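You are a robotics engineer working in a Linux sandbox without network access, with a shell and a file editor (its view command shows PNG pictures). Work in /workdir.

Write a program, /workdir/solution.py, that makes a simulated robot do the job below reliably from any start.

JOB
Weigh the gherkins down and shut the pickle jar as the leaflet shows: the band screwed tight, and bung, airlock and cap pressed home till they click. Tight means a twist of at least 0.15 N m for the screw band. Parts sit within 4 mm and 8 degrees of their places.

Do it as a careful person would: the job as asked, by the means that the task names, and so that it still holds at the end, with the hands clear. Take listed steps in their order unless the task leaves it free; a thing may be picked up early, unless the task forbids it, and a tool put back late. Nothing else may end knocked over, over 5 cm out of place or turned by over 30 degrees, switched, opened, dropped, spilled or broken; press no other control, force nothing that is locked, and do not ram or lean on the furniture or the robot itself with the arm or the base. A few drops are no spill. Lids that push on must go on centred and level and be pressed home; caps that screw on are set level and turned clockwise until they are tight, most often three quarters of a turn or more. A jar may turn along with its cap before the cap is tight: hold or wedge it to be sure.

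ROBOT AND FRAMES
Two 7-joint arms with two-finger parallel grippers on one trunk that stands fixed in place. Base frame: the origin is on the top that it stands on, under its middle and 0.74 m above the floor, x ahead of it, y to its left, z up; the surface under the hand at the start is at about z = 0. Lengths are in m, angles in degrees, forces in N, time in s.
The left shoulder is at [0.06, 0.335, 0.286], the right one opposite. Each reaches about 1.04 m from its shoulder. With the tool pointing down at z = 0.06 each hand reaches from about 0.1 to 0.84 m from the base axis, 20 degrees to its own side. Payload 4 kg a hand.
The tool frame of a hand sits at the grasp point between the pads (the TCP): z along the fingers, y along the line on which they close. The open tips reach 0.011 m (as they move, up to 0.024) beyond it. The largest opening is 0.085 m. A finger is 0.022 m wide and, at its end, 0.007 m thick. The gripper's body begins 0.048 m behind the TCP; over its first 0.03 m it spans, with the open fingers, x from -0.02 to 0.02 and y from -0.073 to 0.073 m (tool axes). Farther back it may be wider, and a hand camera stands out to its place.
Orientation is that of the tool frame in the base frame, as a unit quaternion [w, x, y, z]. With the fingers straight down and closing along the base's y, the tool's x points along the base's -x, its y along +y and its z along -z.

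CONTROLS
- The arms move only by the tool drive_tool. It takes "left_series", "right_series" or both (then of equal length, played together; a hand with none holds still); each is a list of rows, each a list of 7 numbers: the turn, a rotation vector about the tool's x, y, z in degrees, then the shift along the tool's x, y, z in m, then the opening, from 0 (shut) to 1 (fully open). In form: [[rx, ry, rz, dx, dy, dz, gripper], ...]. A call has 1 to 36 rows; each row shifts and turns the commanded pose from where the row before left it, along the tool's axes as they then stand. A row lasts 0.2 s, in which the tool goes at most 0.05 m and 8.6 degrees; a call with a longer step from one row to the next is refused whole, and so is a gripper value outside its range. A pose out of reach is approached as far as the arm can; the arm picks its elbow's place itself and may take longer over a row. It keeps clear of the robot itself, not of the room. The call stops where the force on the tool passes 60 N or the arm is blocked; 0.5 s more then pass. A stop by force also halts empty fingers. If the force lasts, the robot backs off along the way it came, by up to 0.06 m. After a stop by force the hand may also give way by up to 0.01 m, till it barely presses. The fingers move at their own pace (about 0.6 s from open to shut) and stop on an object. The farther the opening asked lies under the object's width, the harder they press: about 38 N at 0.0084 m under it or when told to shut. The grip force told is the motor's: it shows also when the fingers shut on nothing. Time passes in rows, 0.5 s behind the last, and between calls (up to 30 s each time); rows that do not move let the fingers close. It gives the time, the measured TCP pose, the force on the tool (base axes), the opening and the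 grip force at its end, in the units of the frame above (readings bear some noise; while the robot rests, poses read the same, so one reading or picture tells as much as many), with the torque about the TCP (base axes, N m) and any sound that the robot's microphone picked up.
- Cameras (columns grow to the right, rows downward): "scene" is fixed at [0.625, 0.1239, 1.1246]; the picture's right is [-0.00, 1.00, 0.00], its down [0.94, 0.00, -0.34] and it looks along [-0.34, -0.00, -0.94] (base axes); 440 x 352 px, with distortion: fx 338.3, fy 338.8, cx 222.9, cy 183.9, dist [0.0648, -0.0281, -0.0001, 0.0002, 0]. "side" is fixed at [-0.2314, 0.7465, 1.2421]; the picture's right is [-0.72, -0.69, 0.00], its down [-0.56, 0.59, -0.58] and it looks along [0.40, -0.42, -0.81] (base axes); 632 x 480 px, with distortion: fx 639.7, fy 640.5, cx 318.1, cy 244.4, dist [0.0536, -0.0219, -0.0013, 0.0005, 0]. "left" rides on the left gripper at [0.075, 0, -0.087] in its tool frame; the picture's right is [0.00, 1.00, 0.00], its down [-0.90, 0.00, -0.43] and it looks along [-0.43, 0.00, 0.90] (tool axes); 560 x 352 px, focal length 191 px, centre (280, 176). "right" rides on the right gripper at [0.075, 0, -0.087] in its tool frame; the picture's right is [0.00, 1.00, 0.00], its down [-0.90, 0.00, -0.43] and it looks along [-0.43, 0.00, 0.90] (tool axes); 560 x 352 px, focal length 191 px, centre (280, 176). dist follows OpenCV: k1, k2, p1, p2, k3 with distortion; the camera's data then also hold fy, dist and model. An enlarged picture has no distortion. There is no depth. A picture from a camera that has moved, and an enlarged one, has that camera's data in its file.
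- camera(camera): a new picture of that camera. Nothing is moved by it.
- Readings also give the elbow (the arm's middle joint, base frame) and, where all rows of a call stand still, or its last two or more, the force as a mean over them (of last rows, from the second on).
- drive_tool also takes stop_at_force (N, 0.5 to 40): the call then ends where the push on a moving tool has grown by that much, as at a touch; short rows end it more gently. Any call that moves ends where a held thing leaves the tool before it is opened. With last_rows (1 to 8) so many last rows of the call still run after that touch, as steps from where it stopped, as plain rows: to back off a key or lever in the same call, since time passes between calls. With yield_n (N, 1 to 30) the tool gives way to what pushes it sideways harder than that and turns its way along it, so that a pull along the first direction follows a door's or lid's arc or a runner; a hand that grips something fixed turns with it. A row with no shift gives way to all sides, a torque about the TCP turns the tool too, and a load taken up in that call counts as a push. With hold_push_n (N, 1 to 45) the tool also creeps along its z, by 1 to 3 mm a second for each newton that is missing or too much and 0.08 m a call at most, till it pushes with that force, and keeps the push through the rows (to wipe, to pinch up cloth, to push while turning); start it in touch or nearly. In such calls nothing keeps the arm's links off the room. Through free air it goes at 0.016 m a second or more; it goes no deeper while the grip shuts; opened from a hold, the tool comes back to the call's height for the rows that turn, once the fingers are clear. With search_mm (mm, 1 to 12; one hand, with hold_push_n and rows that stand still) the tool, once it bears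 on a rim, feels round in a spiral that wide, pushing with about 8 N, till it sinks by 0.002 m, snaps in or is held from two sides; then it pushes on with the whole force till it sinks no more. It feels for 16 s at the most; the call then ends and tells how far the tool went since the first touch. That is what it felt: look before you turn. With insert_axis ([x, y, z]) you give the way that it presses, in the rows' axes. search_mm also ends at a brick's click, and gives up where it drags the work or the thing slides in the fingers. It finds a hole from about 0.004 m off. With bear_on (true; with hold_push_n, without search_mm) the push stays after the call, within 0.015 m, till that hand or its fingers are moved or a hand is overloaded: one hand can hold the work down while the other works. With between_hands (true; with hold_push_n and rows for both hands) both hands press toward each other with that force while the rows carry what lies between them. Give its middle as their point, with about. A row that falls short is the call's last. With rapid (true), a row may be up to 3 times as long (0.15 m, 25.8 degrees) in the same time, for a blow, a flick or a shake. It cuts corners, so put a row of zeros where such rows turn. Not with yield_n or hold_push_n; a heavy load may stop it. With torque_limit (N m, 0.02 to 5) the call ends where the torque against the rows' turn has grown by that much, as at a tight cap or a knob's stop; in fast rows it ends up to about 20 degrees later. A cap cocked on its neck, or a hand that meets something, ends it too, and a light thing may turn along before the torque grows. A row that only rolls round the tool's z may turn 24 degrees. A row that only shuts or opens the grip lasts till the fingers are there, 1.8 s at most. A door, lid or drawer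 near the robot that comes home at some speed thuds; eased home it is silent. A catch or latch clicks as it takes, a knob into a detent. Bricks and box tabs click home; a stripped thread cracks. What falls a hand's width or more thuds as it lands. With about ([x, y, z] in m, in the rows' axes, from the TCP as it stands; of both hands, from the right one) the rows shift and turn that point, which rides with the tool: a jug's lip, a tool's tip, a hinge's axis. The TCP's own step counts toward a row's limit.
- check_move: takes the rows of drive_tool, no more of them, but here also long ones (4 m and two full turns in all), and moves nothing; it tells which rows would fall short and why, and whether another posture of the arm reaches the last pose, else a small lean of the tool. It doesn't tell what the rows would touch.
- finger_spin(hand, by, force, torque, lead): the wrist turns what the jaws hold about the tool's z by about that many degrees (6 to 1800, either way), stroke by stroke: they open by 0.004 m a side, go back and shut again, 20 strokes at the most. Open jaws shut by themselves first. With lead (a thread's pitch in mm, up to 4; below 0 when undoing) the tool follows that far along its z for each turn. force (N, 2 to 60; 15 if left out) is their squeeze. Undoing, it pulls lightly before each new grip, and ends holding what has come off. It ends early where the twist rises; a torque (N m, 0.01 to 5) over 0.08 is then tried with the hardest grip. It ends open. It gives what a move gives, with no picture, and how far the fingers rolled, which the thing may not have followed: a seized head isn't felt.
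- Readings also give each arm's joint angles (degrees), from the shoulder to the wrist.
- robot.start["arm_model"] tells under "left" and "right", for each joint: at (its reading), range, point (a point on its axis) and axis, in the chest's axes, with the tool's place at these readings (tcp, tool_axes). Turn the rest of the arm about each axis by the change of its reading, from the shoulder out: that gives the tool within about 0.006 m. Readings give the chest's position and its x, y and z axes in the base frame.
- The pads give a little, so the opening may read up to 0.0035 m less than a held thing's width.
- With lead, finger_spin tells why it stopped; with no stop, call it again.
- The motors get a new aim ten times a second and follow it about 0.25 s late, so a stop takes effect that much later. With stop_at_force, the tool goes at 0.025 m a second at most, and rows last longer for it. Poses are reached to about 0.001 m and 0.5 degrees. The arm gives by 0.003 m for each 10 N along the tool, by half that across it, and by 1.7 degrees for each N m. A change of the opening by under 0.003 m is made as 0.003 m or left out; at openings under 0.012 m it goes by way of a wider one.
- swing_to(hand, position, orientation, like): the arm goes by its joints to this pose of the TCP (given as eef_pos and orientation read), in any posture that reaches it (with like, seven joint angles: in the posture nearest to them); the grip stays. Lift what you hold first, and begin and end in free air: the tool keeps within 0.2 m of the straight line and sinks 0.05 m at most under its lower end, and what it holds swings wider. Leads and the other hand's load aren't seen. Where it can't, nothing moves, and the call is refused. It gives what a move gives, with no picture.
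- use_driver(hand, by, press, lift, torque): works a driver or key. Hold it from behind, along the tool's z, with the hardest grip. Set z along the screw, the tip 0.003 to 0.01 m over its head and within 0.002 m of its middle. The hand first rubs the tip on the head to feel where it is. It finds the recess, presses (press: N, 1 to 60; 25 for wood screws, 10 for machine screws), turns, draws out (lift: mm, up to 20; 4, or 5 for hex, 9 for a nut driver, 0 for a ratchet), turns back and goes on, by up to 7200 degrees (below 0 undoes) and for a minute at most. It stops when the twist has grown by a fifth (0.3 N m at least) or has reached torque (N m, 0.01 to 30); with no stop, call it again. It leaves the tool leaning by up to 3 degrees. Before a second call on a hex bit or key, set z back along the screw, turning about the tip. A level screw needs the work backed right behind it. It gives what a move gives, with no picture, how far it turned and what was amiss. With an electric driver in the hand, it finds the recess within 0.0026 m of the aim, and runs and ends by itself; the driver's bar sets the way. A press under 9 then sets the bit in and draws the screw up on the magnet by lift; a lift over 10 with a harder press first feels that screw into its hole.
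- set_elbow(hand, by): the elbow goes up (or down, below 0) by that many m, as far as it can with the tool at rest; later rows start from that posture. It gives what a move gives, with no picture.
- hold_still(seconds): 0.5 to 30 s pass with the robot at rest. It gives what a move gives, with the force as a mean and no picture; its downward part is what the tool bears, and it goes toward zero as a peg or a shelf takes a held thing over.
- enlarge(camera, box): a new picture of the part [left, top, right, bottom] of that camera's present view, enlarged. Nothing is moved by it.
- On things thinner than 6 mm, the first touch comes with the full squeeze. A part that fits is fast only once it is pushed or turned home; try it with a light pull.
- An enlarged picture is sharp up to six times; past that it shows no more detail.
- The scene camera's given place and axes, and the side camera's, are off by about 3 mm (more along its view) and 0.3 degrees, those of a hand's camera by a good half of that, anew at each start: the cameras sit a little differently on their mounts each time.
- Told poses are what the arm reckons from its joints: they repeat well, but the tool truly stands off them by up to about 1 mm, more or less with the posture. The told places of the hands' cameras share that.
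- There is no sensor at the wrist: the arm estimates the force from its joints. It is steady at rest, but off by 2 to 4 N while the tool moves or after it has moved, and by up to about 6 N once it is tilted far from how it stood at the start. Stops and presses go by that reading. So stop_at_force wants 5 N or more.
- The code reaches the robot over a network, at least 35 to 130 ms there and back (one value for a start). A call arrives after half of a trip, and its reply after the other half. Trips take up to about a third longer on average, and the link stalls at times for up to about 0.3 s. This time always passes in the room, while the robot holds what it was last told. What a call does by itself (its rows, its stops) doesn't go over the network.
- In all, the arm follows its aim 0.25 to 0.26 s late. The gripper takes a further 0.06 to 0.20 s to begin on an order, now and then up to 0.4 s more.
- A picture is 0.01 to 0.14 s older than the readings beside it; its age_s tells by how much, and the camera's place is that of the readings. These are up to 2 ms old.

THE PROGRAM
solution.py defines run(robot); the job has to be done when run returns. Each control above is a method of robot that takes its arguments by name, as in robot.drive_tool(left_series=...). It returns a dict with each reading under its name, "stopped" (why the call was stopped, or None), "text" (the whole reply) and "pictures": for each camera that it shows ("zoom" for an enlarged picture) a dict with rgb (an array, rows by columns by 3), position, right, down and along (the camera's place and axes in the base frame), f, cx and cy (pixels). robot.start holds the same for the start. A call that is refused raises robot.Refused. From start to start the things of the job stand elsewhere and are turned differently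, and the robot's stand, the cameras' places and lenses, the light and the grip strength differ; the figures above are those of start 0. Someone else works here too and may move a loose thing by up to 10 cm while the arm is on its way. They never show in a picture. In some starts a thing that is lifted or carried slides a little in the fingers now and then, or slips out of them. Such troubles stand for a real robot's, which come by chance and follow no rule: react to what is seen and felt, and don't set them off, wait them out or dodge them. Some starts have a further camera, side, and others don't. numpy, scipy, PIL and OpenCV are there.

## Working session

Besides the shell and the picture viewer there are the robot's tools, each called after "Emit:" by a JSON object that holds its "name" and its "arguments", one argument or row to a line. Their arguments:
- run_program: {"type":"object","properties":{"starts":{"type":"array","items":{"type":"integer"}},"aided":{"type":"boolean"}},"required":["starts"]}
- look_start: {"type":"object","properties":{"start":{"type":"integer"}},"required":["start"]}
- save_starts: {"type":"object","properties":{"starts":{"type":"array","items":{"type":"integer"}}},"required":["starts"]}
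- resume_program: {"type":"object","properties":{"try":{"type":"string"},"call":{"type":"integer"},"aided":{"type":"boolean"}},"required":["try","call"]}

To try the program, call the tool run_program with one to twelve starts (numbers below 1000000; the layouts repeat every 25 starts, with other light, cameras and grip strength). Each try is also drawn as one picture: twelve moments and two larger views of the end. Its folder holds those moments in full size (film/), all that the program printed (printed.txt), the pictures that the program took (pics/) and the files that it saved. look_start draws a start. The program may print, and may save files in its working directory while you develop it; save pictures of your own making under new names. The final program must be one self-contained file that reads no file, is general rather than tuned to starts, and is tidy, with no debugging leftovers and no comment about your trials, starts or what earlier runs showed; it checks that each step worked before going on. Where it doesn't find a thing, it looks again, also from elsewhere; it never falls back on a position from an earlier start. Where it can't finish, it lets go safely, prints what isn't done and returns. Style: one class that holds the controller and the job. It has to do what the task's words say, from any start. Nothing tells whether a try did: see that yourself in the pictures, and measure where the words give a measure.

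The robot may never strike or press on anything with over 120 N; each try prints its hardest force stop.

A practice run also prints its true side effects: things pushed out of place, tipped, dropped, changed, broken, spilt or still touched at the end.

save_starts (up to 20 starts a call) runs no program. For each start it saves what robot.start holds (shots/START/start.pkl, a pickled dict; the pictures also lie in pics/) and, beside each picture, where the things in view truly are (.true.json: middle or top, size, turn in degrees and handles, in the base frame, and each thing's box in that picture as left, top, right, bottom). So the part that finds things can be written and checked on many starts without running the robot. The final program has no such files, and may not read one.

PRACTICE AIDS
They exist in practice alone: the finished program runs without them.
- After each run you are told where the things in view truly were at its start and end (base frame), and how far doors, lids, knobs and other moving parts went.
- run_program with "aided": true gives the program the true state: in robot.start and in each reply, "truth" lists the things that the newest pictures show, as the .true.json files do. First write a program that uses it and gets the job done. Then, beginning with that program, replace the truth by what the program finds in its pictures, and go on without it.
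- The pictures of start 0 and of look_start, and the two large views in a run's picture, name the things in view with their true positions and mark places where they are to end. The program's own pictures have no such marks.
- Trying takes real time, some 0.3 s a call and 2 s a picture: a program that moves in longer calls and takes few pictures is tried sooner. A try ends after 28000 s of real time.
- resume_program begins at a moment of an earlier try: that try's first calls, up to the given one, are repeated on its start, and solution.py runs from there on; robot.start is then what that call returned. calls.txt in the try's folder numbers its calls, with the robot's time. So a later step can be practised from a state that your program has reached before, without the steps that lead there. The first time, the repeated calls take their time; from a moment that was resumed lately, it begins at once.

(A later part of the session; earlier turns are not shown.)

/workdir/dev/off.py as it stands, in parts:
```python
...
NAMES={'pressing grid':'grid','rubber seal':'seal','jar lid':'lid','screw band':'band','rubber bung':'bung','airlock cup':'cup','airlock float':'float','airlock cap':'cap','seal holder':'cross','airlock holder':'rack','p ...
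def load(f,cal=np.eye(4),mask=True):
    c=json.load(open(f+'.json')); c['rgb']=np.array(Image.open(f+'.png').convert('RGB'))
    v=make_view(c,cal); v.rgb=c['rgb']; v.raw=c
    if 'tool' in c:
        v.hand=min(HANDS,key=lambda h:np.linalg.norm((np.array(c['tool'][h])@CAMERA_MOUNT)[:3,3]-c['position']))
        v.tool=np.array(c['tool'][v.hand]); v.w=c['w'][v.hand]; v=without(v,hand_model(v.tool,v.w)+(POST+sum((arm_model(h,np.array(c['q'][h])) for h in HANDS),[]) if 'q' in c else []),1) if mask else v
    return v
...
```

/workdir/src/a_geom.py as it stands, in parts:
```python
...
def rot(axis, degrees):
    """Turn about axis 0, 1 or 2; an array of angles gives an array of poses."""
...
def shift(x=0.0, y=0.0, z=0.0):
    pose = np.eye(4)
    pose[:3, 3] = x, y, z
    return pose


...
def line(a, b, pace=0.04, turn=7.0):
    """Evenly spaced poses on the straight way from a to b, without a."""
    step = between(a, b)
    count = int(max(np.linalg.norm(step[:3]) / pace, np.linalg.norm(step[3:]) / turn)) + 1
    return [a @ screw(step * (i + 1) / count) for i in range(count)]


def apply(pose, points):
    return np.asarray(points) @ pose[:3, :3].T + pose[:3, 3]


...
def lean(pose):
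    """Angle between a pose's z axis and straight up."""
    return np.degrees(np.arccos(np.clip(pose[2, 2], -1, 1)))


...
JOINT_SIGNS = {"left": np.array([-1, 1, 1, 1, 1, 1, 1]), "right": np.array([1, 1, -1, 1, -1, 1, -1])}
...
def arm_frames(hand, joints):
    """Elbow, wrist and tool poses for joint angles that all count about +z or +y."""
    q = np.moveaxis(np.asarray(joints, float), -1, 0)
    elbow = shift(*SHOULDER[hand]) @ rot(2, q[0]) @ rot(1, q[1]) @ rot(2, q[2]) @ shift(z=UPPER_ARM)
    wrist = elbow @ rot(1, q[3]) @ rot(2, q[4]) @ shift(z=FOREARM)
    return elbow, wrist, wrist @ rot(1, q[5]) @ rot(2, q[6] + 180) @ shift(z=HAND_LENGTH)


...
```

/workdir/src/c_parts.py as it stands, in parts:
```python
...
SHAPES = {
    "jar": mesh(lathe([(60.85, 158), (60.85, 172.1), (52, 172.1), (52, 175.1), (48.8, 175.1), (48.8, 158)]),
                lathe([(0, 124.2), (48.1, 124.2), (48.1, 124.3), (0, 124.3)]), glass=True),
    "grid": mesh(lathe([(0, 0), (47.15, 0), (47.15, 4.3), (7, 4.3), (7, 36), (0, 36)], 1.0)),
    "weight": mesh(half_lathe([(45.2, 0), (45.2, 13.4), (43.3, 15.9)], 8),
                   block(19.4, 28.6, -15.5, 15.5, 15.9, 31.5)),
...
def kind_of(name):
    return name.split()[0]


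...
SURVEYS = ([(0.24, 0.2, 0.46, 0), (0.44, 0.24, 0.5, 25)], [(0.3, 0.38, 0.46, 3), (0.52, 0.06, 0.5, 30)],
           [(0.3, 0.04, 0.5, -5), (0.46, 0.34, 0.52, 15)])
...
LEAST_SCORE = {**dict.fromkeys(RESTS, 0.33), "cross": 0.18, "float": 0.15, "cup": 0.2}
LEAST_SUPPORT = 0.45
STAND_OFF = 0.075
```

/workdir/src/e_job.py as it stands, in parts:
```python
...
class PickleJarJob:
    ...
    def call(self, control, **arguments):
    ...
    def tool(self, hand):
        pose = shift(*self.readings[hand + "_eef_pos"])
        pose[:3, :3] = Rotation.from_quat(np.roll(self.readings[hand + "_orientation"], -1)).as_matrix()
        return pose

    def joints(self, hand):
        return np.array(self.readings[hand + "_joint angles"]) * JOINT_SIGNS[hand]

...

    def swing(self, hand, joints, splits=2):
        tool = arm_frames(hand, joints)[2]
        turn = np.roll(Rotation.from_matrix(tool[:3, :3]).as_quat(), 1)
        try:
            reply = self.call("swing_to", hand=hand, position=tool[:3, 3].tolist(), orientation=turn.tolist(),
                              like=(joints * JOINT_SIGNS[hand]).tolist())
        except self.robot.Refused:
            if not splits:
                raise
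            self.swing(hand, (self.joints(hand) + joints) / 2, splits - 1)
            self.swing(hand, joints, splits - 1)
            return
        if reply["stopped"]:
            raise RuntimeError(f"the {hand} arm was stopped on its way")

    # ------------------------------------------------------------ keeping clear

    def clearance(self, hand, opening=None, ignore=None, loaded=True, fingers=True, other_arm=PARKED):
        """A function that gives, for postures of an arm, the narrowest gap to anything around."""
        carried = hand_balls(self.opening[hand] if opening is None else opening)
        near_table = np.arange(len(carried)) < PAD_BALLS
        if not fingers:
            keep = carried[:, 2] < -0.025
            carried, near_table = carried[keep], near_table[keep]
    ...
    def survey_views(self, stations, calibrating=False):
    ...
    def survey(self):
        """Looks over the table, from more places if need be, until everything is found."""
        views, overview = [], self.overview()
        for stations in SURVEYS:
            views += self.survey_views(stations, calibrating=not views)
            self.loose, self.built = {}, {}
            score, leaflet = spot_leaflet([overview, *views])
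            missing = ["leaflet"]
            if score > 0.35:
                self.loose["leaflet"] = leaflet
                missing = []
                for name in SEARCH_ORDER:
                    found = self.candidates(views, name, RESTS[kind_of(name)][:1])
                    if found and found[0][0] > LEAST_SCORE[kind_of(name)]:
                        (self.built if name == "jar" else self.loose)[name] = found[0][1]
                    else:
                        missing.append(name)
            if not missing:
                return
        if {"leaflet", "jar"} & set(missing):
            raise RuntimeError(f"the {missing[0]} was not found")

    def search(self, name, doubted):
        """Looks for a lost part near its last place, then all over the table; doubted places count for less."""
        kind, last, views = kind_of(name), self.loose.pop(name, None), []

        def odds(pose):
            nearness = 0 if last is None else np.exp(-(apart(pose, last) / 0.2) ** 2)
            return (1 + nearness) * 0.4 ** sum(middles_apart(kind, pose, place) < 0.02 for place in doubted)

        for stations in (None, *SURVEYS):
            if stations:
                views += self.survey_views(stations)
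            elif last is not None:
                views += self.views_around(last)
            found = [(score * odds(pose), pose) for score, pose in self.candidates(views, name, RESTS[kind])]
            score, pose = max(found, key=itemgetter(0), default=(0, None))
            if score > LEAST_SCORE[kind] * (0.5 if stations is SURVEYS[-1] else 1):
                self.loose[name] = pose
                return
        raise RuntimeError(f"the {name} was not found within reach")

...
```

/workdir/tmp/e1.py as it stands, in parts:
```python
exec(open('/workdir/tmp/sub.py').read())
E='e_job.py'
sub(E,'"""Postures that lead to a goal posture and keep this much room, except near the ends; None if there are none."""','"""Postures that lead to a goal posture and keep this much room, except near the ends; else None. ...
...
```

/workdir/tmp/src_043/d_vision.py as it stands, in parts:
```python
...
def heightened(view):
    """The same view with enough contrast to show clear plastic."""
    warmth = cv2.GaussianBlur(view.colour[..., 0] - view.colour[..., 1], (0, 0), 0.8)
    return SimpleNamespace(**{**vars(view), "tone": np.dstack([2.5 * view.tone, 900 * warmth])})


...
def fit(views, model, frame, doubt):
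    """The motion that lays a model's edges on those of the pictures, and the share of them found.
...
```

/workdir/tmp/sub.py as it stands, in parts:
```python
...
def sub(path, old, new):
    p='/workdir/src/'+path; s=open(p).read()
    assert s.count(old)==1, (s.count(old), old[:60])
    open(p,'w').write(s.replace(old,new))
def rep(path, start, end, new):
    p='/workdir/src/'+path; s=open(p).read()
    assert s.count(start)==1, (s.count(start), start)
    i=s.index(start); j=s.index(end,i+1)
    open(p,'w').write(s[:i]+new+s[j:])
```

```bash
cd /workdir; cp -r src tmp/src_044; python - <<'E'
exec(open('/workdir/tmp/sub.py').read())
rep('e_job.py','    def swing(self, hand, joints, splits=2):','    # ------------------------------------------------------------ keeping clear','''    def swing(self, hand, joints, splits=4):
        """Turns all joints evenly to a posture; in legs, where the tool would stray far from a straight line."""
        tools = arm_frames(hand, np.linspace(self.joints(hand), joints, 15))[2]
        way = tools[:, :3, 3]
        stray = np.linalg.norm(way - np.linspace(way[0], way[-1], len(way)), axis=1).max()
        if not splits or (stray < 0.15 and way[:, 2].min() > way[[0, -1], 2].min() - 0.03):
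            turn = np.roll(Rotation.from_matrix(tools[-1, :3, :3]).as_quat(), 1)
            try:
                reply = self.call("swing_to", hand=hand, position=way[-1].tolist(), orientation=turn.tolist(),
                                  like=(joints * JOINT_SIGNS[hand]).tolist())
                if reply["stopped"]:
                    raise RuntimeError(f"the {hand} arm was stopped on its way")
                return
            except self.robot.Refused:
                if not splits:
                    raise
        self.swing(hand, (self.joints(hand) + joints) / 2, splits - 1)
        self.swing(hand, joints, splits - 1)

''')
sub('e_job.py','''        for stations in SURVEYS:
            views += self.survey_views(stations, calibrating=not views)''','''        for stations, strictness in zip(SURVEYS, STRICTNESS):
            views += self.survey_views(stations, calibrating=not views)''')
sub('e_job.py','''                    if found and found[0][0] > LEAST_SCORE[kind_of(name)]:''','''                    if found and found[0][0] > strictness * LEAST_SCORE[kind_of(name)]:''')
sub('c_parts.py','''LEAST_SUPPORT = 0.45''','''STRICTNESS = (1, 0.8, 0.5)
LEAST_SUPPORT = 0.45''')
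sub('e_job.py','''        for stations in (None, *SURVEYS):
            if stations:''','''        for stations, strictness in ((None, 1), *zip(SURVEYS, STRICTNESS)):
            if stations:''')
sub('e_job.py','''LEAST_SCORE[kind] * (0.5 if stations is SURVEYS[-1] else 1):''','''strictness * LEAST_SCORE[kind]:''')
E
cat tmp/bh.py; cat dev/off.py; cat src/d_vision.py
```

```text
exec(open('/workdir/dev/off.py').read())
import sys
items=[]
for f in sorted(glob.glob('/workdir/runs/04[0-3]_start*/v*.json')):
    c=json.load(open(f))
    if not c['held'] or c['held'][0]!='bung' or not c['truth'] or c['camera']=='scene': continue
    t=[t for t in c['truth'] if t['name']=='rubber bung']
    if not t: continue
    v=load(f[:-5],np.array(c['cal']))
    P=v.tool@np.array(c['held'][1])
    px=project(v,apply(P,MIDDLES['bung'])[None])[0]
    if c['f']<700 or not(0.3<px[0]/v.size[0]<0.7 and 0.25<px[1]/v.size[1]<0.75): continue
    items.append((f,c,t[0],v,P))
if __name__=='__main__':
    print(len(items)); print(items[0][2])
    ims=[]
    for f,c,t,v,P in items:
        if t['tilt']<=0 and t['centre'][2]>0.1 and len(ims)<9:
            Q=shift(*t['centre'])@shift(z=-0.011)
            im=draw(v,[(SHAPES['bung'],Q)],0.9); cv2.putText(im,f[14:-5]+' w%.1f'%(v.w*1e3),(4,16),0,0.6,(255,255,0),2); ims.append(im)
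    sheet(ims,3)
for _f in('a_geom','b_mesh','c_parts','d_vision'): exec(open(f'/workdir/src/{_f}.py').read())
import json,glob,time,os
from PIL import Image
np.set_printoptions(precision=2,suppress=True,linewidth=170)
NAMES={'pressing grid':'grid','rubber seal':'seal','jar lid':'lid','screw band':'band','rubber bung':'bung','airlock cup':'cup','airlock float':'float','airlock cap':'cap','seal holder':'cross','airlock holder':'rack','pickle jar':'jar','leaflet':'leaflet','marble weight':'weight'}
def load(f,cal=np.eye(4),mask=True):
    c=json.load(open(f+'.json')); c['rgb']=np.array(Image.open(f+'.png').convert('RGB'))
    v=make_view(c,cal); v.rgb=c['rgb']; v.raw=c
    if 'tool' in c:
        v.hand=min(HANDS,key=lambda h:np.linalg.norm((np.array(c['tool'][h])@CAMERA_MOUNT)[:3,3]-c['position']))
        v.tool=np.array(c['tool'][v.hand]); v.w=c['w'][v.hand]; v=without(v,hand_model(v.tool,v.w)+(POST+sum((arm_model(h,np.array(c['q'][h])) for h in HANDS),[]) if 'q' in c else []),1) if mask else v
    return v
def true_pose(t):
    k=NAMES[t['name']]; P=shift(*t['centre'][:2],max(0,t['foot_top_z'][0]))@rot(2,t['yaw'])
    return k,(P@shift(x=-0.0265) if k=='weight' else P)
def draw(v,model,scale=2,crop=None,mask=False):
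    im=cv2.resize(v.rgb,None,fx=scale,fy=scale,interpolation=cv2.INTER_CUBIC)
    P,n,w=visible_edges(v,model); uv=(project(v,P)+0.5)*scale-0.5
    for u,a in zip(uv,w): cv2.circle(im,(int(u[0]*16),int(u[1]*16)),12,(255,0,255) if a==1 else (0,255,255),-1,cv2.LINE_AA,4)
    if mask:
        c,_=cv2.findContours(cv2.resize(1-v.clear,None,fx=scale,fy=scale).astype(np.uint8),cv2.RETR_LIST,1); cv2.drawContours(im,c,-1,(255,255,0))
    if crop and len(uv):
        c=((uv.min(0)+uv.max(0))/2).astype(int); x=int(np.clip(c[0]-crop[0]//2,0,im.shape[1]-crop[0])); y=int(np.clip(c[1]-crop[1]//2,0,im.shape[0]-crop[1])); im=im[y:y+crop[1],x:x+crop[0]]
    return im
def sheet(ims,cols,name='m'):
    h,w=max(i.shape[0] for i in ims),max(i.shape[1] for i in ims); M=np.zeros((h*((len(ims)+cols-1)//cols),w*cols,3),np.uint8)
    for k,i in enumerate(ims): M[k//cols*h:k//cols*h+i.shape[0],k%cols*w:k%cols*w+i.shape[1]]=i
    Image.fromarray(M).save(f'/workdir/tmp/{name}.png')


# ---------------------------------------------------------------- seeing
# A model is a list of (shape, pose).

def make_view(picture, correction):
    """A picture with its camera, a smoothed grey scale for each colour and its log colour ratios."""
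    pose = shift(*picture["position"])
    pose[:3, :3] = np.array([picture["right"], picture["down"], picture["along"]]).T
    rgb = np.asarray(picture["rgb"], np.float32)
    smooth = cv2.GaussianBlur(rgb, (0, 0), 1.0) + 8
    red, green, blue = np.moveaxis(smooth, -1, 0)
    bright = smooth.max(2)
    return SimpleNamespace(
        pose=pose @ correction, size=rgb.shape[1::-1], clear=np.ones_like(bright),
        lens=np.array([[picture["f"], 0, picture["cx"] - 0.5], [0, picture["f"], picture["cy"] - 0.5], [0, 0, 1]]),
        tone=cv2.GaussianBlur(16 * np.sqrt(rgb), (0, 0), 0.9),
        colour=np.log(np.dstack([red / green, blue / green, bright / np.median(bright)])))


def project(view, points):
    seen = apply(np.linalg.inv(view.pose), points) @ view.lens.T
    return seen[..., :2] / np.maximum(seen[..., 2:], 0.001)


def paint(size, polygons):
    mask = np.zeros(size[::-1], np.float32)
    for polygon in np.round(16 * np.clip(polygons, -20000, 20000)).astype(np.int32):
        cv2.fillConvexPoly(mask, polygon, 1.0, shift=4)
    return mask


def cover(view, model):
    """Mask of the pixels that a model takes up."""
    quads = np.concatenate([apply(pose, shape.quads) for shape, pose in model] + [np.zeros((0, 4, 3))])
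    ahead = (apply(np.linalg.inv(view.pose), quads)[..., 2] > 0.01).all(1)
    return paint(view.size, project(view, quads[ahead]))


def without(view, model, margin=3):
    """The same view with a model's pixels left out."""
    blocked = cv2.dilate(cover(view, model), np.ones((2 * margin + 1,) * 2))
    return SimpleNamespace(**{**vars(view), "clear": view.clear * (1 - blocked)})


def heightened(view):
    """The same view with enough contrast to show clear plastic."""
    warmth = cv2.GaussianBlur(view.colour[..., 0] - view.colour[..., 1], (0, 0), 0.8)
    return SimpleNamespace(**{**vars(view), "tone": np.dstack([2.5 * view.tone, 900 * warmth])})


def sample(image, pixels):
    """Values of an image at rows of points; zero outside it."""
    return cv2.remap(image, np.clip(pixels, -9, 9999).astype(np.float32), None, cv2.INTER_LINEAR)


def likeness(view, kind):
    """How well each pixel fits a thing's colour, from 0 to 1.

    The clear cup only greys the bluish table round about, and paper has blank patches, unlike the speckled floor.
    """
    if kind == "cup":
        warmth = view.colour[..., 0] - view.colour[..., 1]
        window = 2 * int(min(0.06 * view.lens[0, 0] / view.pose[2, 3], 120)) + 1
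        ground = cv2.medianBlur(np.clip(128 + 200 * warmth, 0, 255).astype(np.uint8), window) / np.float32(200) - 0.64
        return np.clip(np.minimum((warmth - ground) / 0.08, (0.4 - warmth + ground) / 0.1), 0, 1) * (ground < 0.1)
    *typical, hue_spread, light_spread = COLOURS[kind]
    off = (view.colour - typical) / [hue_spread, hue_spread, light_spread]
    misfit = 0.5 * (off ** 2).sum(2)
    if kind == "leaflet":
        bright = view.colour[..., 2]
        grain = cv2.blur(np.abs(bright - cv2.blur(bright, (7, 7))), (9, 9))
        misfit += (cv2.erode(grain, np.ones((25, 25))) / 0.015) ** 2
    return np.exp(-misfit).astype(np.float32)


def hidden(eye, points, model):
    """Which points lie behind the opaque shapes of a model."""
    rays = points - eye
    behind = np.zeros(len(points), bool)
    for shape, pose in model:
        if shape.glass:
            continue
        quads, normals = apply(pose, shape.quads) - eye, shape.normals @ np.linalg.inv(pose[:3, :3])
        height = (quads[:, 0] * normals).sum(1)
        quads, normals, height = quads[height < 0], normals[height < 0], height[height < 0]
        crossing = height / np.minimum(rays @ normals.T, -1e-12)
        hit = crossing < 1 - 0.6 * MM / np.linalg.norm(rays, axis=1, keepdims=True)
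        for i in range(4):
            hit &= rays @ np.cross(quads[:, i - 1], quads[:, i]).T <= 1e-15
        behind |= hit.any(1)
    return behind


def visible_edges(view, model):
    """Points on the edges that the camera sees, their normals in the picture, and weights."""
    eye = view.pose[:3, 3]
    ends, weights = [], []
    for shape, pose in model:
        facing = ((apply(np.linalg.inv(pose), eye) - shape.quads[:, 0]) * shape.normals).sum(1) > 0
        first, second = facing[shape.edges[:, 2]], facing[shape.edges[:, 3]]
        chosen = (first != second) | (shape.crease & (first | shape.glass))
        ends.append(apply(pose, shape.corners[shape.edges[chosen, :2]]))
        weights.append(np.where(first != second, 1.0, 0.4)[chosen])
    ends, weights = np.concatenate(ends), np.concatenate(weights)
    along = np.diff(project(view, ends), axis=1)[:, 0]
    length = np.clip(np.linalg.norm(along, axis=1), 1e-6, 600)
    total = np.cumsum(length)
    marks = np.arange(0, total[-1], max(4.0, total[-1] / 1600))
    edge = np.searchsorted(total, marks)
    points = ends[edge, 1] + ((total[edge] - marks) / length[edge])[:, None] * (ends[edge, 0] - ends[edge, 1])
    normals = along[edge, ::-1] * [1, -1] / (np.linalg.norm(along[edge], axis=1, keepdims=True) + 1e-9)
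    pixels, weights = project(view, points), weights[edge]
    keep = sample(view.clear, pixels[None])[0] > 0.99
    keep[keep] = ~hidden(eye, points[keep], model)
    outline = keep & (weights == 1)
    if outline.any():
        keep &= outline | (cKDTree(pixels[outline]).query(pixels)[0] > 4)
    return points[keep], normals[keep], weights[keep]


def edge_profiles(view, pixels, normals, reach):
    """Edge strength across each normal, pixel by pixel, and how clearly that edge runs the right way."""
    steps = pixels[:, None] + np.arange(-reach - 1, reach + 2)[:, None] * normals[:, None]
    sideways = normals[:, None, ::-1] * [1.5, -1.5]
    rows = [sample(view.tone, steps + side * sideways) for side in (-1, 0, 1)]
    middle = sum(rows) / 3
    seen = sample(cv2.erode(view.clear, np.ones((5, 5)), borderValue=0), steps)[:, 1:-1] > 0.99
    across = seen * np.linalg.norm(middle[:, 2:] - middle[:, :-2], axis=2) / 2
    aslant = np.linalg.norm(rows[2] - rows[0], axis=2)[:, 1:-1] / 3
    return across, np.maximum(across - 1.5 * aslant, 0) / (across + 3)


def nearest_edges(strength, clarity, width):
    """For each profile, the offset of the best edge near its middle, and how clear that edge is."""
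    offsets = np.arange(strength.shape[1]) - strength.shape[1] // 2
    peak = (strength >= np.roll(strength, 1, 1)) & (strength > np.roll(strength, -1, 1))
    peak[:, [0, -1]] = False
    merit = peak * clarity * strength ** 0.25 * np.exp(-0.5 * (offsets / width) ** 2)
    row, best = np.arange(len(merit)), np.clip(merit.argmax(1), 1, len(offsets) - 2)
    before, top, after = (strength[row, best + i] for i in (-1, 0, 1))
    fine = np.clip(0.5 * (before - after) / np.minimum(before - 2 * top + after, -1e-6), -0.5, 0.5)
    return offsets[best] + fine, (peak * clarity)[row, best]


def fit(views, model, frame, doubt):
    """The motion that lays a model's edges on those of the pictures, and the share of them found.

    doubt gives how far the model may be off along (in millimetres) and about the axes of frame. A random
    search that narrows step by step finds the right edges, and least squares then settle on them.
    """
    doubt = np.array(doubt, float) * ([MM] * 3 + [1] * 3)
    random = np.random.default_rng(0)
    state, support = np.zeros(6), 0.0

    def motion(value):
        return frame @ screw(value * doubt) @ np.linalg.inv(frame)

    for spread in (1.0, 0.4, 0.0, 0.0):
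        moved = motion(state)
        nudges = [motion(state + 0.01 * unit) @ np.linalg.inv(moved) for unit in np.eye(6)]
        edges, slope, weights = [], [], []
        for view in views:
            points, normals, weight = visible_edges(view, [(shape, moved @ pose) for shape, pose in model])
            if len(points) >= 20:
                pixels = project(view, points)
                edges.append((view, pixels, normals))
                weights.append(weight)
                slope.append(np.stack([((project(view, apply(nudge, points)) - pixels) * normals).sum(1) / 0.01
                                       for nudge in nudges], 1))
        if not edges:
            return moved, 0.0
        slope, weights = np.concatenate(slope), np.concatenate(weights)
        typical = spread * np.sqrt((slope ** 2).sum(1).mean())
        reach = int(np.clip(4 * typical, 5, 120))
        strength, clarity = np.concatenate([edge_profiles(*edge, reach) for edge in edges], 1).astype(np.float32)
        step = np.zeros(6)
        if spread:
            scatter = spread * np.eye(6)
            for blur in np.geomspace(max(typical / 5, 1), 1, 7):
                soft = cv2.GaussianBlur(clarity, (2 * int(3 * blur) + 1, 1), blur) * np.sqrt(blur)
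                tries = step + random.normal(size=(600, 6)) @ scatter.T
                landing = np.clip(np.round(tries @ slope.T).astype(int) + reach, 0, 2 * reach)
                score = soft[np.arange(len(slope)), landing] @ weights / weights.sum()
                best = tries[np.argsort(0.004 * ((state + tries) ** 2).sum(1) - score)[:30]]
                step = best[:8].mean(0)
                scatter = np.linalg.cholesky(1.5 * np.cov(best.T) + 1e-5 * np.eye(6))
        else:
            offset, clear = nearest_edges(strength, clarity, 2.0)
            for _ in range(8):
                miss = offset - slope @ step
                trust = 0.2 * weights * clear / (1 + (miss / 0.8) ** 2)
                step += np.linalg.solve(slope.T @ (trust[:, None] * slope) + np.eye(6),
                                        slope.T @ (trust * miss) - state - step)
            support = ((clear > 0.15) & (np.abs(offset - slope @ step) < 1.5)) @ weights / weights.sum()
        state = state + step
    return motion(state), support


def direction_field(image):
    """Edges as vectors at twice their angle, so that both signs of an edge count alike, and their power."""
    dx, dy = (cv2.Sobel(image, cv2.CV_32F, *order, scale=0.125).reshape(*image.shape[:2], -1)
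              for order in ((1, 0), (0, 1)))
    return np.dstack([(dx * dx - dy * dy).sum(2), (2 * dx * dy).sum(2)]), (dx * dx + dy * dy).sum(2)


def from_above(views, kind, corner, size, pitch, height):
    """Edge directions, colour likeness and the number of views, over a level plane."""
    total = np.zeros((size[1], size[0], 4), np.float32)
    plane = np.array([[pitch, 0, corner[0]], [0, pitch, corner[1]], [0, 0, height], [0, 0, 1]])
    for view in views:
        mapping = view.lens @ np.linalg.inv(view.pose)[:3] @ plane
        tone, like, seen = (cv2.warpPerspective(layer, mapping, size, flags=cv2.INTER_LINEAR | cv2.WARP_INVERSE_MAP)
                            for layer in (view.tone, likeness(view, kind), view.clear))
        depth = mapping[2, 0] * np.arange(size[0]) + mapping[2, 1] * np.arange(size[1])[:, None] + mapping[2, 2]
        seen = cv2.erode(seen, np.ones((5, 5))) * (depth > 0.02)
        field, power = direction_field(cv2.GaussianBlur(tone, (0, 0), 1.0))
        total += np.dstack([field / (power + 4)[..., None], like, np.ones_like(like)]) * seen[..., None]
    total[..., :3] /= np.maximum(total[..., 3:], 1)
    return cv2.split(total)


def match(layer, stamp):
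    return cv2.filter2D(layer, -1, stamp, borderType=cv2.BORDER_CONSTANT)


def spot(views, kind, rest, middle, half, pitch, floor=0.0):
    """Likely places of a thing that rests in one way, best first, as (score, pose).

    The pictures are laid flat on the level of its outline, and outline and colour are matched there. The outline
    is taken from straight above, but for a single view, as that sees it in the middle.
    """
    pose, level, period = rest
    size = tuple(int(2 * extent / pitch) for extent in half)
    corner = np.array(middle[:2]) - half
    *field, like, _ = from_above(views, kind, corner, size, pitch, floor + level)
    quads = apply(pose, (BRINE if kind == "jar" else SHAPES[kind]).quads)
    ray = views[0].pose[:3, 3] - [*middle[:2], floor + level] if len(views) == 1 else np.array([0, 0, 1])
    parallax = (level - quads[..., 2:]) * ray[:2] / ray[2]
    radius = int((np.linalg.norm(quads[..., :2], axis=2) + np.linalg.norm(parallax, axis=2)).max() / pitch) + 6
    best, turn = np.zeros(size[::-1], np.float32), np.zeros(size[::-1])
    for yaw in np.arange(0, period, min(np.degrees(4 / radius) + 1, 10)) if period else [0]:
        stamp = paint((2 * radius + 1,) * 2, (apply(rot(2, yaw), quads)[..., :2] + parallax) / pitch + radius)
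        edges, power = direction_field(cv2.GaussianBlur(stamp, (0, 0), 1.2))
        line_score = sum(match(field[i], edges[..., i] / power.sum()) for i in (0, 1))
        around = cv2.dilate(stamp, np.ones((11, 11))) - cv2.dilate(stamp, np.ones((5, 5)))
        fill_score = match(like, stamp / stamp.sum() - 0.7 * around / around.sum())
        score = np.maximum(line_score, 0) * np.sqrt(np.maximum(fill_score, 0))
        turn[score > best] = yaw
        best = np.maximum(best, score)
    found = []
    for _ in range(4):
        row, column = np.unravel_index(best.argmax(), best.shape)
        place = shift(*(corner + pitch * np.array([column, row])), floor)
        found.append((float(best[row, column]), place @ rot(2, turn[row, column]) @ pose))
        cv2.circle(best, (int(column), int(row)), int(0.7 * radius), 0, -1)
    return found


def spot_leaflet(views):
    """Score and pose of the leaflet: a leaning sheet of paper that faces the robot, with no paper around it."""
    pitch, corner, size, radius = 0.008, np.array([0.0, -0.7]), (140, 175), 38
    places = corner + pitch * np.dstack(np.meshgrid(np.arange(size[0]), np.arange(size[1])))
    across = np.arange(-0.256, 0.26, 0.004)
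    levels = []
    for up in (-0.025, 0.02, 0.08, 0.15, 0.22, 0.275, 0.32):
        points = apply(LEAFLET_FACE, np.c_[across, 0 * across + up, 0 * across])
        inside = (np.abs(across) < 0.21) & (0 < up < 0.297)
        like = from_above(views, "leaflet", corner, size, pitch, max(points[0, 2], 0))[2]
        levels.append((points, np.where(inside, 1.0, -1.5), like))
    best, pose = 0.0, np.eye(4)
    for turn in spins(120):
        score = 0
        for points, votes, like in levels:
            stamp = np.zeros((2 * radius + 1,) * 2, np.float32)
            columns, rows = np.round(apply(turn, points)[:, :2] / pitch + radius).astype(int).T
            np.add.at(stamp, (rows, columns), votes / (4 * len(across)))
            score = score + match(like, stamp)
        score *= places @ turn[:2, 1] > 0.2
        if score.max() > best:
            best, pose = float(score.max()), shift(*places.reshape(-1, 2)[score.argmax()]) @ turn
    return best, fit(views, [(SHAPES["leaflet"], pose)], pose, (15, 15, 0, 0, 0, 3))[0] @ pose


def gherkin_heading(view, jar):
    """Direction in which the gherkins lie at the surface of the brine."""
    size, pitch = 160, 0.0005
    along, across, *_ = from_above([view], "jar", jar[:2, 3] - size * pitch / 2, (size, size), pitch, 0.126)
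    inside = cv2.circle(np.zeros((size, size), np.uint8), (size // 2, size // 2), size // 2, 1, -1) > 0
    field = along[inside] + 1j * across[inside]
    mean = field.sum()
    for _ in range(5):
        mean = (field * np.exp(-0.5 * (np.angle(field / mean) / 0.5) ** 2)).sum()
    return np.degrees(np.angle(mean)) / 2 + 90
```

```bash
cd /workdir; cat > tmp/wh.py <<'E'
exec(open('/workdir/dev/off.py').read())
import sys
kind=sys.argv[1]
TN={v:k for k,v in NAMES.items()}[kind]
CEN={'weight':[0.0265,0,0.01575],'grid':[0,0,0.018],'lid':[0,0,0.0125],'band':[0,0,0.023],'float':[0,0,0.022],'cap':[0,0,0.0112],'seal':[0,0,0.00175],'cup':[0,0,0.031]}[kind]
items=[]
for f in sorted(glob.glob('/workdir/runs/04[0-4]_start*/v*.json')):
    c=json.load(open(f))
    if not c['held'] or c['held'][0].split()[0]!=kind or not c['truth'] or c['camera']=='scene': continue
    n=int(f.split('/v')[-1][:-5])
    lines=[l for l in open(os.path.dirname(f)+'/log.txt') if f' f v{n} ' in l]
    if not lines or '[1.0, 0.4, 0.4' not in lines[0]: continue
    ts=[t for t in c['truth'] if t['name']==TN]
    if not ts: continue
    v=load(f[:-5],np.array(c['cal']))
    P=v.tool@np.array(c['held'][1])
    t=min(ts,key=lambda t:np.linalg.norm(np.array(t['centre'])-apply(P,CEN)))
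    items.append((f,c,t,v))
print(len(items))
SM=(1, 0.4, 0.4, 0.4, 0.6, 0.7); BG=(5, 0.4, 5, 0.6, 8, 1)
VAR=[(SM,BG),(SM,(1,0.4,5,0.4,1,0.7),BG),(SM,(1,0.4,5,0.4,4,0.7),BG)]
def one(i):
    f,c,t,v=items[i]
    if kind=='cup': v=heightened(v)
    T=np.array(c['tool'][c['camera']]); Ti=np.linalg.inv(T)
    tr=apply(Ti,np.array(t['centre']))
    H=np.array(c['held'][1])
    def err(M): return (apply(Ti@M@T@H,np.array(CEN))-tr)*1e3
    e0=err(np.eye(4))
    def S(e): return '(%4.1f,%4.1f)'%(e[0],e[2])
    out=f"{f[14:-5]:18s} lean{180-lean(T):3.0f} prior{S(e0)}"
    res=[]; cache={}
    for doubts in VAR:
        motion,support=np.eye(4),0.24
        for doubt in doubts:
            if doubt not in cache: cache[doubt]=fit([v],[(SHAPES[kind],T@H)],T@shift(z=0.015),doubt)
            found=cache[doubt]
            if found[1]>support+0.06: motion,support=found
        out+=f" | su{support:.2f} {S(err(motion))}"; res.append(np.linalg.norm(err(motion)[[0,2]]))
    out+='  ALL '+' '.join(f"{s:.2f}{S(err(m))}" for m,s in cache.values())
    return out,res
import concurrent.futures as cf
R=[]
with cf.ThreadPoolExecutor(2) as p:
    for o in p.map(one,range(len(items))):
        R.append(o[1])
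        if max(o[1])>2.0: print(o[0])
R=np.array(R); print(len(R),np.sqrt((R**2).mean(0)),np.median(R,0),R.max(0))
E
nproc; time timeout 570 python tmp/wh.py weight
```

```text
2
149
042_start11/v123   lean 10 prior(-0.1, 0.1) | su0.72 (-0.2, 0.3) | su0.79 (-0.6, 2.4) | su0.72 (-0.2, 0.3)  ALL 0.72(-0.2, 0.3) 0.77(-0.7, 2.6) 0.79(-0.6, 2.4) 0.77(-0.7, 2.6)
042_start11/v89    lean 10 prior(-2.7, 0.3) | su0.78 (-2.2, 1.8) | su0.81 (-2.3, 1.9) | su0.81 (-2.3, 1.9)  ALL 0.71(-2.0, 0.5) 0.78(-2.2, 1.8) 0.81(-2.3, 1.9) 0.81(-2.3, 1.9)
042_start13/v118   lean 40 prior(-0.5, 0.7) | su0.72 (-2.3, 0.7) | su0.72 (-2.3, 0.7) | su0.72 (-2.3, 0.7)  ALL 0.72(-2.3, 0.7) 0.72(-2.5, 1.0) 0.71(-2.2, 0.7) 0.71(-2.4, 0.7)
042_start13/v122   lean 40 prior(-2.2, 1.1) | su0.66 (-2.3, 1.1) | su0.66 (-2.3, 1.1) | su0.66 (-2.3, 1.1)  ALL 0.66(-2.3, 1.1) 0.69(-3.2, 4.5) 0.68(-2.6, 3.5) 0.66(-2.9, 3.9)
042_start15/v90    lean  0 prior(-1.5, 1.2) | su0.68 (-2.8, 1.1) | su0.68 (-2.8, 1.1) | su0.68 (-2.8, 1.1)  ALL 0.68(-2.8, 1.1) 0.70(-2.8, 0.8) 0.66(-2.7, 0.7) 0.68(-2.7, 0.7)
042_start8/v91     lean 15 prior(-1.1, 0.6) | su0.71 (-1.7, 0.7) | su0.78 (-1.7, 2.4) | su0.71 (-1.7, 0.7)  ALL 0.71(-1.7, 0.7) 0.72(-1.9, 2.7) 0.78(-1.7, 2.4) 0.73(-2.0, 2.7)
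042_start9/v123    lean  0 prior(-1.2, 1.3) | su0.66 (-2.0, 1.3) | su0.66 (-2.0, 1.3) | su0.66 (-2.0, 1.3)  ALL 0.66(-2.0, 1.3) 0.63(-2.3, 2.5) 0.61(-2.2, 2.3) 0.64(-2.2, 2.5)
042_start9/v97     lean  0 prior(-0.4, 0.1) | su0.76 (-1.5, 1.4) | su0.78 (-1.4, 1.3) | su0.75 (-1.4, 1.3)  ALL 0.66(-1.2, 0.2) 0.76(-1.5, 1.4) 0.78(-1.4, 1.3) 0.75(-1.4, 1.3)
043_start26/v97    lean  1 prior(-1.1, 0.5) | su0.62 (-2.1, 0.9) | su0.62 (-2.1, 0.9) | su0.62 (-2.1, 0.9)  ALL 0.62(-2.1, 0.9) 0.63(-2.3, 1.2) 0.63(-2.2, 1.1) 0.63(-2.2, 1.1)
043_start27/v144   lean  5 prior(-0.6, 0.3) | su0.72 (-1.5, 1.5) | su0.72 (-1.4, 1.4) | su0.73 (-1.4, 1.4)  ALL 0.64(-1.1, 0.9) 0.72(-1.5, 1.5) 0.72(-1.4, 1.4) 0.73(-1.4, 1.4)
043_start27/v150   lean  5 prior(-1.5, 1.8) | su0.59 (-1.2, 1.8) | su0.59 (-1.2, 1.8) | su0.59 (-1.2, 1.8)  ALL 0.59(-1.2, 1.8) 0.56(-0.9, 1.1) 0.58(-1.1, 1.6) 0.56(-1.0, 1.3)
043_start35/v78    lean  2 prior(-0.2,-4.5) | su0.60 ( 0.6,-4.2) | su0.67 (-1.2, 0.8) | su0.60 ( 0.6,-4.2)  ALL 0.60( 0.6,-4.2) 0.63(-0.6,-0.5) 0.67(-1.2, 0.8) 0.66(-1.2, 0.9)
043_start36/v162   lean  0 prior(-0.9, 0.3) | su0.64 (-1.8, 1.4) | su0.64 (-1.8, 1.4) | su0.65 (-1.7, 1.3)  ALL 0.58(-1.4, 0.7) 0.64(-1.8, 1.4) 0.63(-1.6, 1.1) 0.65(-1.7, 1.3)
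043_start36/v169   lean  1 prior(-1.5, 1.6) | su0.57 (-1.5, 1.7) | su0.57 (-1.5, 1.7) | su0.57 (-1.5, 1.7)  ALL 0.57(-1.5, 1.7) 0.58(-1.5, 1.5) 0.57(-1.5, 1.6) 0.59(-1.5, 1.6)
043_start38/v105   lean 40 prior(-0.7, 0.1) | su0.62 (-3.6, 3.0) | su0.62 (-3.6, 3.0) | su0.62 (-3.6, 3.0)  ALL 0.53(-1.8, 0.2) 0.62(-3.6, 3.0) 0.50(-2.8, 2.0) 0.58(-3.1, 2.1)
043_start38/v110   lean 39 prior(-3.8, 3.4) | su0.65 (-3.7, 3.4) | su0.65 (-3.7, 3.4) | su0.65 (-3.7, 3.4)  ALL 0.65(-3.7, 3.4) 0.67(-3.8, 3.5) 0.69(-3.7, 3.5) 0.70(-3.7, 3.5)
044_start25/v171   lean  1 prior(-0.4,-4.4) | su0.55 ( 1.5,-3.6) | su0.55 ( 1.5,-3.6) | su0.55 ( 1.5,-3.6)  ALL 0.55( 1.5,-3.6) 0.59(-0.5, 2.0) 0.60(-0.4, 2.0) 0.58(-0.5, 2.0)
044_start25/v181   lean  2 prior( 0.9,-3.8) | su0.65 ( 0.7,-3.5) | su0.65 ( 0.7,-3.5) | su0.65 ( 0.7,-3.5)  ALL 0.65( 0.7,-3.5) 0.54(-1.3, 2.1) 0.67(-0.1,-1.1) 0.52(-1.1, 1.7)
044_start25/v187   lean  2 prior( 1.5,-3.8) | su0.64 ( 1.6,-3.5) | su0.64 ( 1.6,-3.5) | su0.64 ( 1.6,-3.5)  ALL 0.64( 1.6,-3.5) 0.56(-0.1, 1.4) 0.59( 0.7,-0.5) 0.55( 0.1, 1.1)
044_start25/v196   lean  2 prior( 1.5,-3.7) | su0.63 ( 1.4,-3.1) | su0.70 ( 0.8,-1.6) | su0.63 ( 1.4,-3.1)  ALL 0.63( 1.4,-3.1) 0.65( 0.8,-1.1) 0.70( 0.8,-1.6) 0.65( 0.8,-1.5)
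044_start25/v202   lean  2 prior( 1.6,-2.6) | su0.69 ( 1.2,-2.1) | su0.69 ( 1.2,-2.1) | su0.69 ( 1.2,-2.1)  ALL 0.69( 1.2,-2.1) 0.58( 0.2, 0.9) 0.60( 0.6, 0.1) 0.56( 0.7,-0.1)
044_start30/v104   lean  0 prior(-0.3,-4.1) | su0.70 ( 0.6,-2.8) | su0.76 ( 0.0,-1.4) | su0.70 ( 0.6,-2.8)  ALL 0.70( 0.6,-2.8) 0.72( 0.1,-1.4) 0.76( 0.0,-1.4) 0.73( 0.0,-1.4)
044_start30/v111   lean  2 prior( 0.5,-3.0) | su0.64 ( 0.4,-2.5) | su0.64 ( 0.4,-2.5) | su0.64 ( 0.4,-2.5)  ALL 0.64( 0.4,-2.5) 0.64(-0.2,-0.7) 0.66(-0.0,-1.1) 0.67(-0.0,-1.1)
044_start30/v78    lean 10 prior(-0.3,-3.6) | su0.66 ( 1.8,-3.0) | su0.66 ( 1.8,-3.0) | su0.66 ( 1.8,-3.0)  ALL 0.66( 1.8,-3.0) 0.68( 0.3, 0.2) 0.69( 0.3, 0.3) 0.67( 0.3, 0.2)
044_start33/v96    lean  1 prior(-1.4,-0.1) | su0.62 (-2.1, 0.3) | su0.62 (-2.1, 0.3) | su0.62 (-2.1, 0.3)  ALL 0.62(-2.1, 0.3) 0.63(-1.4,-1.9) 0.66(-2.3, 0.5) 0.63(-1.4,-1.9)
044_start34/v124   lean  5 prior(-1.6,-0.5) | su0.63 (-1.0,-1.8) | su0.64 (-1.1,-1.8) | su0.63 (-1.0,-1.8)  ALL 0.57(-1.6,-0.1) 0.63(-1.0,-1.8) 0.64(-1.1,-1.8) 0.63(-1.0,-1.8)
044_start43/v120   lean 40 prior(-1.4, 1.3) | su0.63 (-3.5, 4.0) | su0.61 (-3.3, 3.7) | su0.63 (-3.4, 3.9)  ALL 0.51(-2.8, 2.3) 0.63(-3.5, 4.0) 0.61(-3.3, 3.7) 0.63(-3.4, 3.9)
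044_start43/v124   lean 38 prior(-3.7, 2.1) | su0.51 (-2.5, 4.2) | su0.51 (-2.5, 4.2) | su0.51 (-2.5, 4.2)  ALL 0.44(-2.0, 2.1) 0.51(-2.5, 4.2) 0.45(-4.1,10.4) 0.47(-4.2,10.4)
044_start44/v107   lean  0 prior( 0.4,-4.8) | su0.54 ( 1.7,-4.4) | su0.54 ( 1.7,-4.4) | su0.54 ( 1.7,-4.4)  ALL 0.54( 1.7,-4.4) 0.58( 0.3, 0.5) 0.58( 0.4, 0.5) 0.57( 0.4, 0.5)
044_start44/v80    lean 15 prior( 0.0,-2.9) | su0.74 (-1.7, 1.0) | su0.76 (-1.6, 0.8) | su0.76 (-1.6, 0.9)  ALL 0.64( 0.0,-2.8) 0.74(-1.7, 1.0) 0.76(-1.6, 0.8) 0.76(-1.6, 0.9)
149 [1.72 1.67 1.72] [1.05 1.06 1.05] [5.29 5.04 5.2 ]
real	0m28.970s
user	0m49.876s
sys	0m2.173s
```

```bash
cd /workdir; python - <<'E'
s=open('tmp/wh.py').read()
s=s.replace("VAR=[(SM,BG),(SM,(1,0.4,5,0.4,1,0.7),BG),(SM,(1,0.4,5,0.4,4,0.7),BG)]","S2=(0.4, 0.4, 0.4, 0.4, 0.6, 0.7); G=(0.4,0.4,4,0.4,1,0.7)\nVAR=[(SM,BG),(S2,BG),(S2,G,BG),(SM,G,BG)]")
s=s.replace("cache[doubt]=fit([v],[(SHAPES[kind],T@H)],T@shift(z=0.015),doubt)","cache[doubt]=fit([v],[(SHAPES[kind],T@H)],T@shift(z=0.015)@(rot(1,np.degrees(np.arctan2(-T[2,0],-T[2,2]))) if doubt==G else np.eye(4)),doubt)")
s=s.replace("if max(o[1])>2.0","if max(o[1])>2.8")
open('tmp/wh.py','w').write(s)
E
time timeout 570 python tmp/wh.py weight
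```

```text
149
042_start11/v89    lean 10 prior(-2.7, 0.3) | su0.78 (-2.2, 1.8) | su0.78 (-2.2, 1.8) | su0.79 (-2.5, 2.1) | su0.79 (-2.5, 2.1)  ALL 0.71(-2.0, 0.5) 0.78(-2.2, 1.8) 0.67(-2.2, 0.5) 0.79(-2.5, 2.1)
042_start15/v90    lean  0 prior(-1.5, 1.2) | su0.68 (-2.8, 1.1) | su0.67 (-2.5, 1.0) | su0.67 (-2.5, 1.0) | su0.68 (-2.8, 1.1)  ALL 0.68(-2.8, 1.1) 0.70(-2.8, 0.8) 0.67(-2.5, 1.0) 0.67(-2.4, 0.3)
043_start35/v78    lean  2 prior(-0.2,-4.5) | su0.60 ( 0.6,-4.2) | su0.60 ( 0.5,-4.0) | su0.60 ( 0.5,-4.0) | su0.60 ( 0.6,-4.2)  ALL 0.60( 0.6,-4.2) 0.63(-0.6,-0.5) 0.60( 0.5,-4.0) 0.62(-0.5,-0.6)
043_start38/v105   lean 40 prior(-0.7, 0.1) | su0.62 (-3.6, 3.0) | su0.62 (-3.6, 3.0) | su0.62 (-3.6, 3.0) | su0.62 (-3.6, 3.0)  ALL 0.53(-1.8, 0.2) 0.62(-3.6, 3.0) 0.52(-1.3,-0.0) 0.58(-1.5,-0.4)
043_start38/v110   lean 39 prior(-3.8, 3.4) | su0.65 (-3.7, 3.4) | su0.66 (-3.7, 3.4) | su0.66 (-3.7, 3.4) | su0.65 (-3.7, 3.4)  ALL 0.65(-3.7, 3.4) 0.67(-3.8, 3.5) 0.66(-3.7, 3.4) 0.66(-3.7, 3.5)
044_start25/v171   lean  1 prior(-0.4,-4.4) | su0.55 ( 1.5,-3.6) | su0.59 (-0.5, 2.0) | su0.59 (-0.4, 1.9) | su0.55 ( 1.5,-3.6)  ALL 0.55( 1.5,-3.6) 0.59(-0.5, 2.0) 0.36(-0.8,-4.6) 0.59(-0.4, 1.9)
044_start25/v181   lean  2 prior( 0.9,-3.8) | su0.65 ( 0.7,-3.5) | su0.61 ( 0.7,-3.5) | su0.61 ( 0.7,-3.5) | su0.65 ( 0.7,-3.5)  ALL 0.65( 0.7,-3.5) 0.54(-1.3, 2.1) 0.61( 0.7,-3.5) 0.65( 0.1,-1.5)
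044_start25/v187   lean  2 prior( 1.5,-3.8) | su0.64 ( 1.6,-3.5) | su0.64 ( 1.6,-3.5) | su0.64 ( 1.6,-3.5) | su0.64 ( 1.6,-3.5)  ALL 0.64( 1.6,-3.5) 0.56(-0.1, 1.4) 0.64( 1.6,-3.5) 0.67( 1.1,-1.8)
044_start25/v196   lean  2 prior( 1.5,-3.7) | su0.63 ( 1.4,-3.1) | su0.66 ( 1.4,-3.2) | su0.66 ( 1.4,-3.2) | su0.63 ( 1.4,-3.1)  ALL 0.63( 1.4,-3.1) 0.65( 0.8,-1.1) 0.66( 1.4,-3.2) 0.69( 0.9,-1.8)
044_start30/v104   lean  0 prior(-0.3,-4.1) | su0.70 ( 0.6,-2.8) | su0.70 ( 0.4,-2.6) | su0.70 ( 0.4,-2.6) | su0.70 ( 0.6,-2.8)  ALL 0.70( 0.6,-2.8) 0.72( 0.1,-1.4) 0.70( 0.4,-2.6) 0.72(-0.1,-1.2)
044_start30/v78    lean 10 prior(-0.3,-3.6) | su0.66 ( 1.8,-3.0) | su0.68 ( 1.4,-2.3) | su0.68 ( 1.4,-2.3) | su0.73 ( 0.4, 0.0)  ALL 0.66( 1.8,-3.0) 0.68( 0.3, 0.2) 0.68( 1.4,-2.3) 0.73( 0.4, 0.0)
044_start43/v120   lean 40 prior(-1.4, 1.3) | su0.63 (-3.5, 4.0) | su0.63 (-3.5, 4.0) | su0.63 (-3.5, 4.0) | su0.63 (-3.5, 4.0)  ALL 0.51(-2.8, 2.3) 0.63(-3.5, 4.0) 0.49(-2.7, 2.1) 0.52(-2.7, 1.9)
044_start43/v124   lean 38 prior(-3.7, 2.1) | su0.51 (-2.5, 4.2) | su0.51 (-2.5, 4.2) | su0.56 (-2.2, 3.3) | su0.56 (-2.2, 3.3)  ALL 0.44(-2.0, 2.1) 0.51(-2.5, 4.2) 0.38(-3.7, 1.7) 0.56(-2.2, 3.3)
044_start44/v107   lean  0 prior( 0.4,-4.8) | su0.54 ( 1.7,-4.4) | su0.54 ( 1.5,-4.0) | su0.54 ( 1.5,-4.0) | su0.54 ( 1.7,-4.4)  ALL 0.54( 1.7,-4.4) 0.58( 0.3, 0.5) 0.54( 1.5,-4.0) 0.59( 0.4, 0.5)
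149 [1.72 1.68 1.67 1.67] [1.05 1.03 1.03 1.05] [5.29 5.29 5.29 5.29]
real	0m26.446s
user	0m45.418s
sys	0m2.058s
```

```bash
cd /workdir; python - <<'E'
s=open('tmp/wh.py').read()
s=s.replace("VAR=[(SM,BG),(S2,BG),(S2,G,BG),(SM,G,BG)]","VAR=[(SM,BG),(SM,G,BG)]")
s=s.replace("if found[1]>support+0.06","if found[1]>support+(0.02 if doubt==G else 0.06)")
s=s.replace("if max(o[1])>2.8","if abs(o[1][0]-o[1][1])>0.9")
open('tmp/wh.py','w').write(s)
E
for k in weight grid lid band float cap seal cup; do echo == $k; timeout 570 python tmp/wh.py $k; done
```

```text
== weight
149
042_start11/v123   lean 10 prior(-0.1, 0.1) | su0.72 (-0.2, 0.3) | su0.76 (-0.4, 1.7)  ALL 0.72(-0.2, 0.3) 0.77(-0.7, 2.6) 0.76(-0.4, 1.7)
042_start12/v123   lean  0 prior(-0.8, 0.6) | su0.74 (-0.7, 0.7) | su0.76 (-0.9, 1.7)  ALL 0.74(-0.7, 0.7) 0.76(-0.9, 1.8) 0.76(-0.9, 1.7)
042_start16/v102   lean  0 prior(-0.4,-0.5) | su0.68 (-0.4,-0.3) | su0.72 (-0.9, 1.2)  ALL 0.68(-0.4,-0.3) 0.73(-1.0, 1.4) 0.72(-0.9, 1.2)
042_start9/v90     lean  0 prior(-0.5, 0.2) | su0.73 (-0.6, 0.3) | su0.76 (-0.8, 1.6)  ALL 0.73(-0.6, 0.3) 0.74(-1.0, 1.9) 0.76(-0.8, 1.6)
043_start38/v105   lean 40 prior(-0.7, 0.1) | su0.62 (-3.6, 3.0) | su0.58 (-1.5,-0.4)  ALL 0.53(-1.8, 0.2) 0.62(-3.6, 3.0) 0.58(-1.5,-0.4)
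043_start40/v91    lean  0 prior(-1.9,-0.4) | su0.73 (-1.1,-0.2) | su0.76 (-1.8, 1.3)  ALL 0.73(-1.1,-0.2) 0.71(-1.4, 0.5) 0.76(-1.8, 1.3)
044_start25/v171   lean  1 prior(-0.4,-4.4) | su0.55 ( 1.5,-3.6) | su0.59 (-0.4, 1.9)  ALL 0.55( 1.5,-3.6) 0.59(-0.5, 2.0) 0.59(-0.4, 1.9)
044_start25/v187   lean  2 prior( 1.5,-3.8) | su0.64 ( 1.6,-3.5) | su0.67 ( 1.1,-1.8)  ALL 0.64( 1.6,-3.5) 0.56(-0.1, 1.4) 0.67( 1.1,-1.8)
044_start25/v196   lean  2 prior( 1.5,-3.7) | su0.63 ( 1.4,-3.1) | su0.69 ( 0.9,-1.8)  ALL 0.63( 1.4,-3.1) 0.65( 0.8,-1.1) 0.69( 0.9,-1.8)
044_start30/v111   lean  2 prior( 0.5,-3.0) | su0.64 ( 0.4,-2.5) | su0.72 ( 0.1,-1.5)  ALL 0.64( 0.4,-2.5) 0.64(-0.2,-0.7) 0.72( 0.1,-1.5)
044_start30/v78    lean 10 prior(-0.3,-3.6) | su0.66 ( 1.8,-3.0) | su0.73 ( 0.4, 0.0)  ALL 0.66( 1.8,-3.0) 0.68( 0.3, 0.2) 0.73( 0.4, 0.0)
044_start43/v124   lean 38 prior(-3.7, 2.1) | su0.51 (-2.5, 4.2) | su0.56 (-2.2, 3.3)  ALL 0.44(-2.0, 2.1) 0.51(-2.5, 4.2) 0.56(-2.2, 3.3)
044_start44/v107   lean  0 prior( 0.4,-4.8) | su0.54 ( 1.7,-4.4) | su0.59 ( 0.4, 0.5)  ALL 0.54( 1.7,-4.4) 0.58( 0.3, 0.5) 0.59( 0.4, 0.5)
149 [1.72 1.56] [1.05 1.06] [5.29 5.29]
== grid
68
68 [1.22 1.21] [1.03 1.03] [2.54 2.52]
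== lid
64
64 [0.82 0.83] [0.76 0.77] [1.74 1.74]
== band
74
043_start40/v234   lean  0 prior( 0.7,-3.3) | su0.86 ( 0.6,-1.8) | su0.80 ( 1.0,-2.9)  ALL 0.70( 1.0,-3.0) 0.86( 0.6,-1.8) 0.80( 1.0,-2.9)
74 [1.4  1.43] [0.72 0.73] [8.46 8.46]
== float
64
044_start30/v450   lean 10 prior(-0.4,-2.0) | su0.80 ( 0.9,-1.6) | su0.84 ( 0.1,-0.0)  ALL 0.80( 0.9,-1.6) 0.79( 0.7,-1.0) 0.84( 0.1,-0.0)
64 [0.87 0.87] [0.71 0.71] [1.89 2.03]
== cap
107
041_start0/v409    lean 15 prior(-0.3, 5.5) | su0.77 (-3.5, 5.4) | su0.79 (-1.4, 0.1)  ALL 0.77(-3.5, 5.4) 0.80(-1.3,-0.1) 0.79(-1.4, 0.1)
041_start0/v516    lean  0 prior(-1.4, 7.7) | su0.64 (-3.8, 6.7) | su0.78 (-1.2, 0.9)  ALL 0.47(-3.9, 7.3) 0.64(-3.8, 6.7) 0.78(-1.2, 0.9)
107 [2.49 2.3 ] [1.28 1.28] [7.66 7.36]
== seal
76
76 [1.88 1.89] [0.73 0.73] [13.92 13.92]
== cup
64
044_start44/v408   lean 31 prior(-0.0, 0.6) | su0.77 (-0.5, 1.0) | su0.83 (-1.1, 1.9)  ALL 0.77(-0.5, 1.0) 0.82(-1.3, 1.9) 0.83(-1.1, 1.9)
64 [1.47 1.47] [1. 1.] [4.8 4.8]
```

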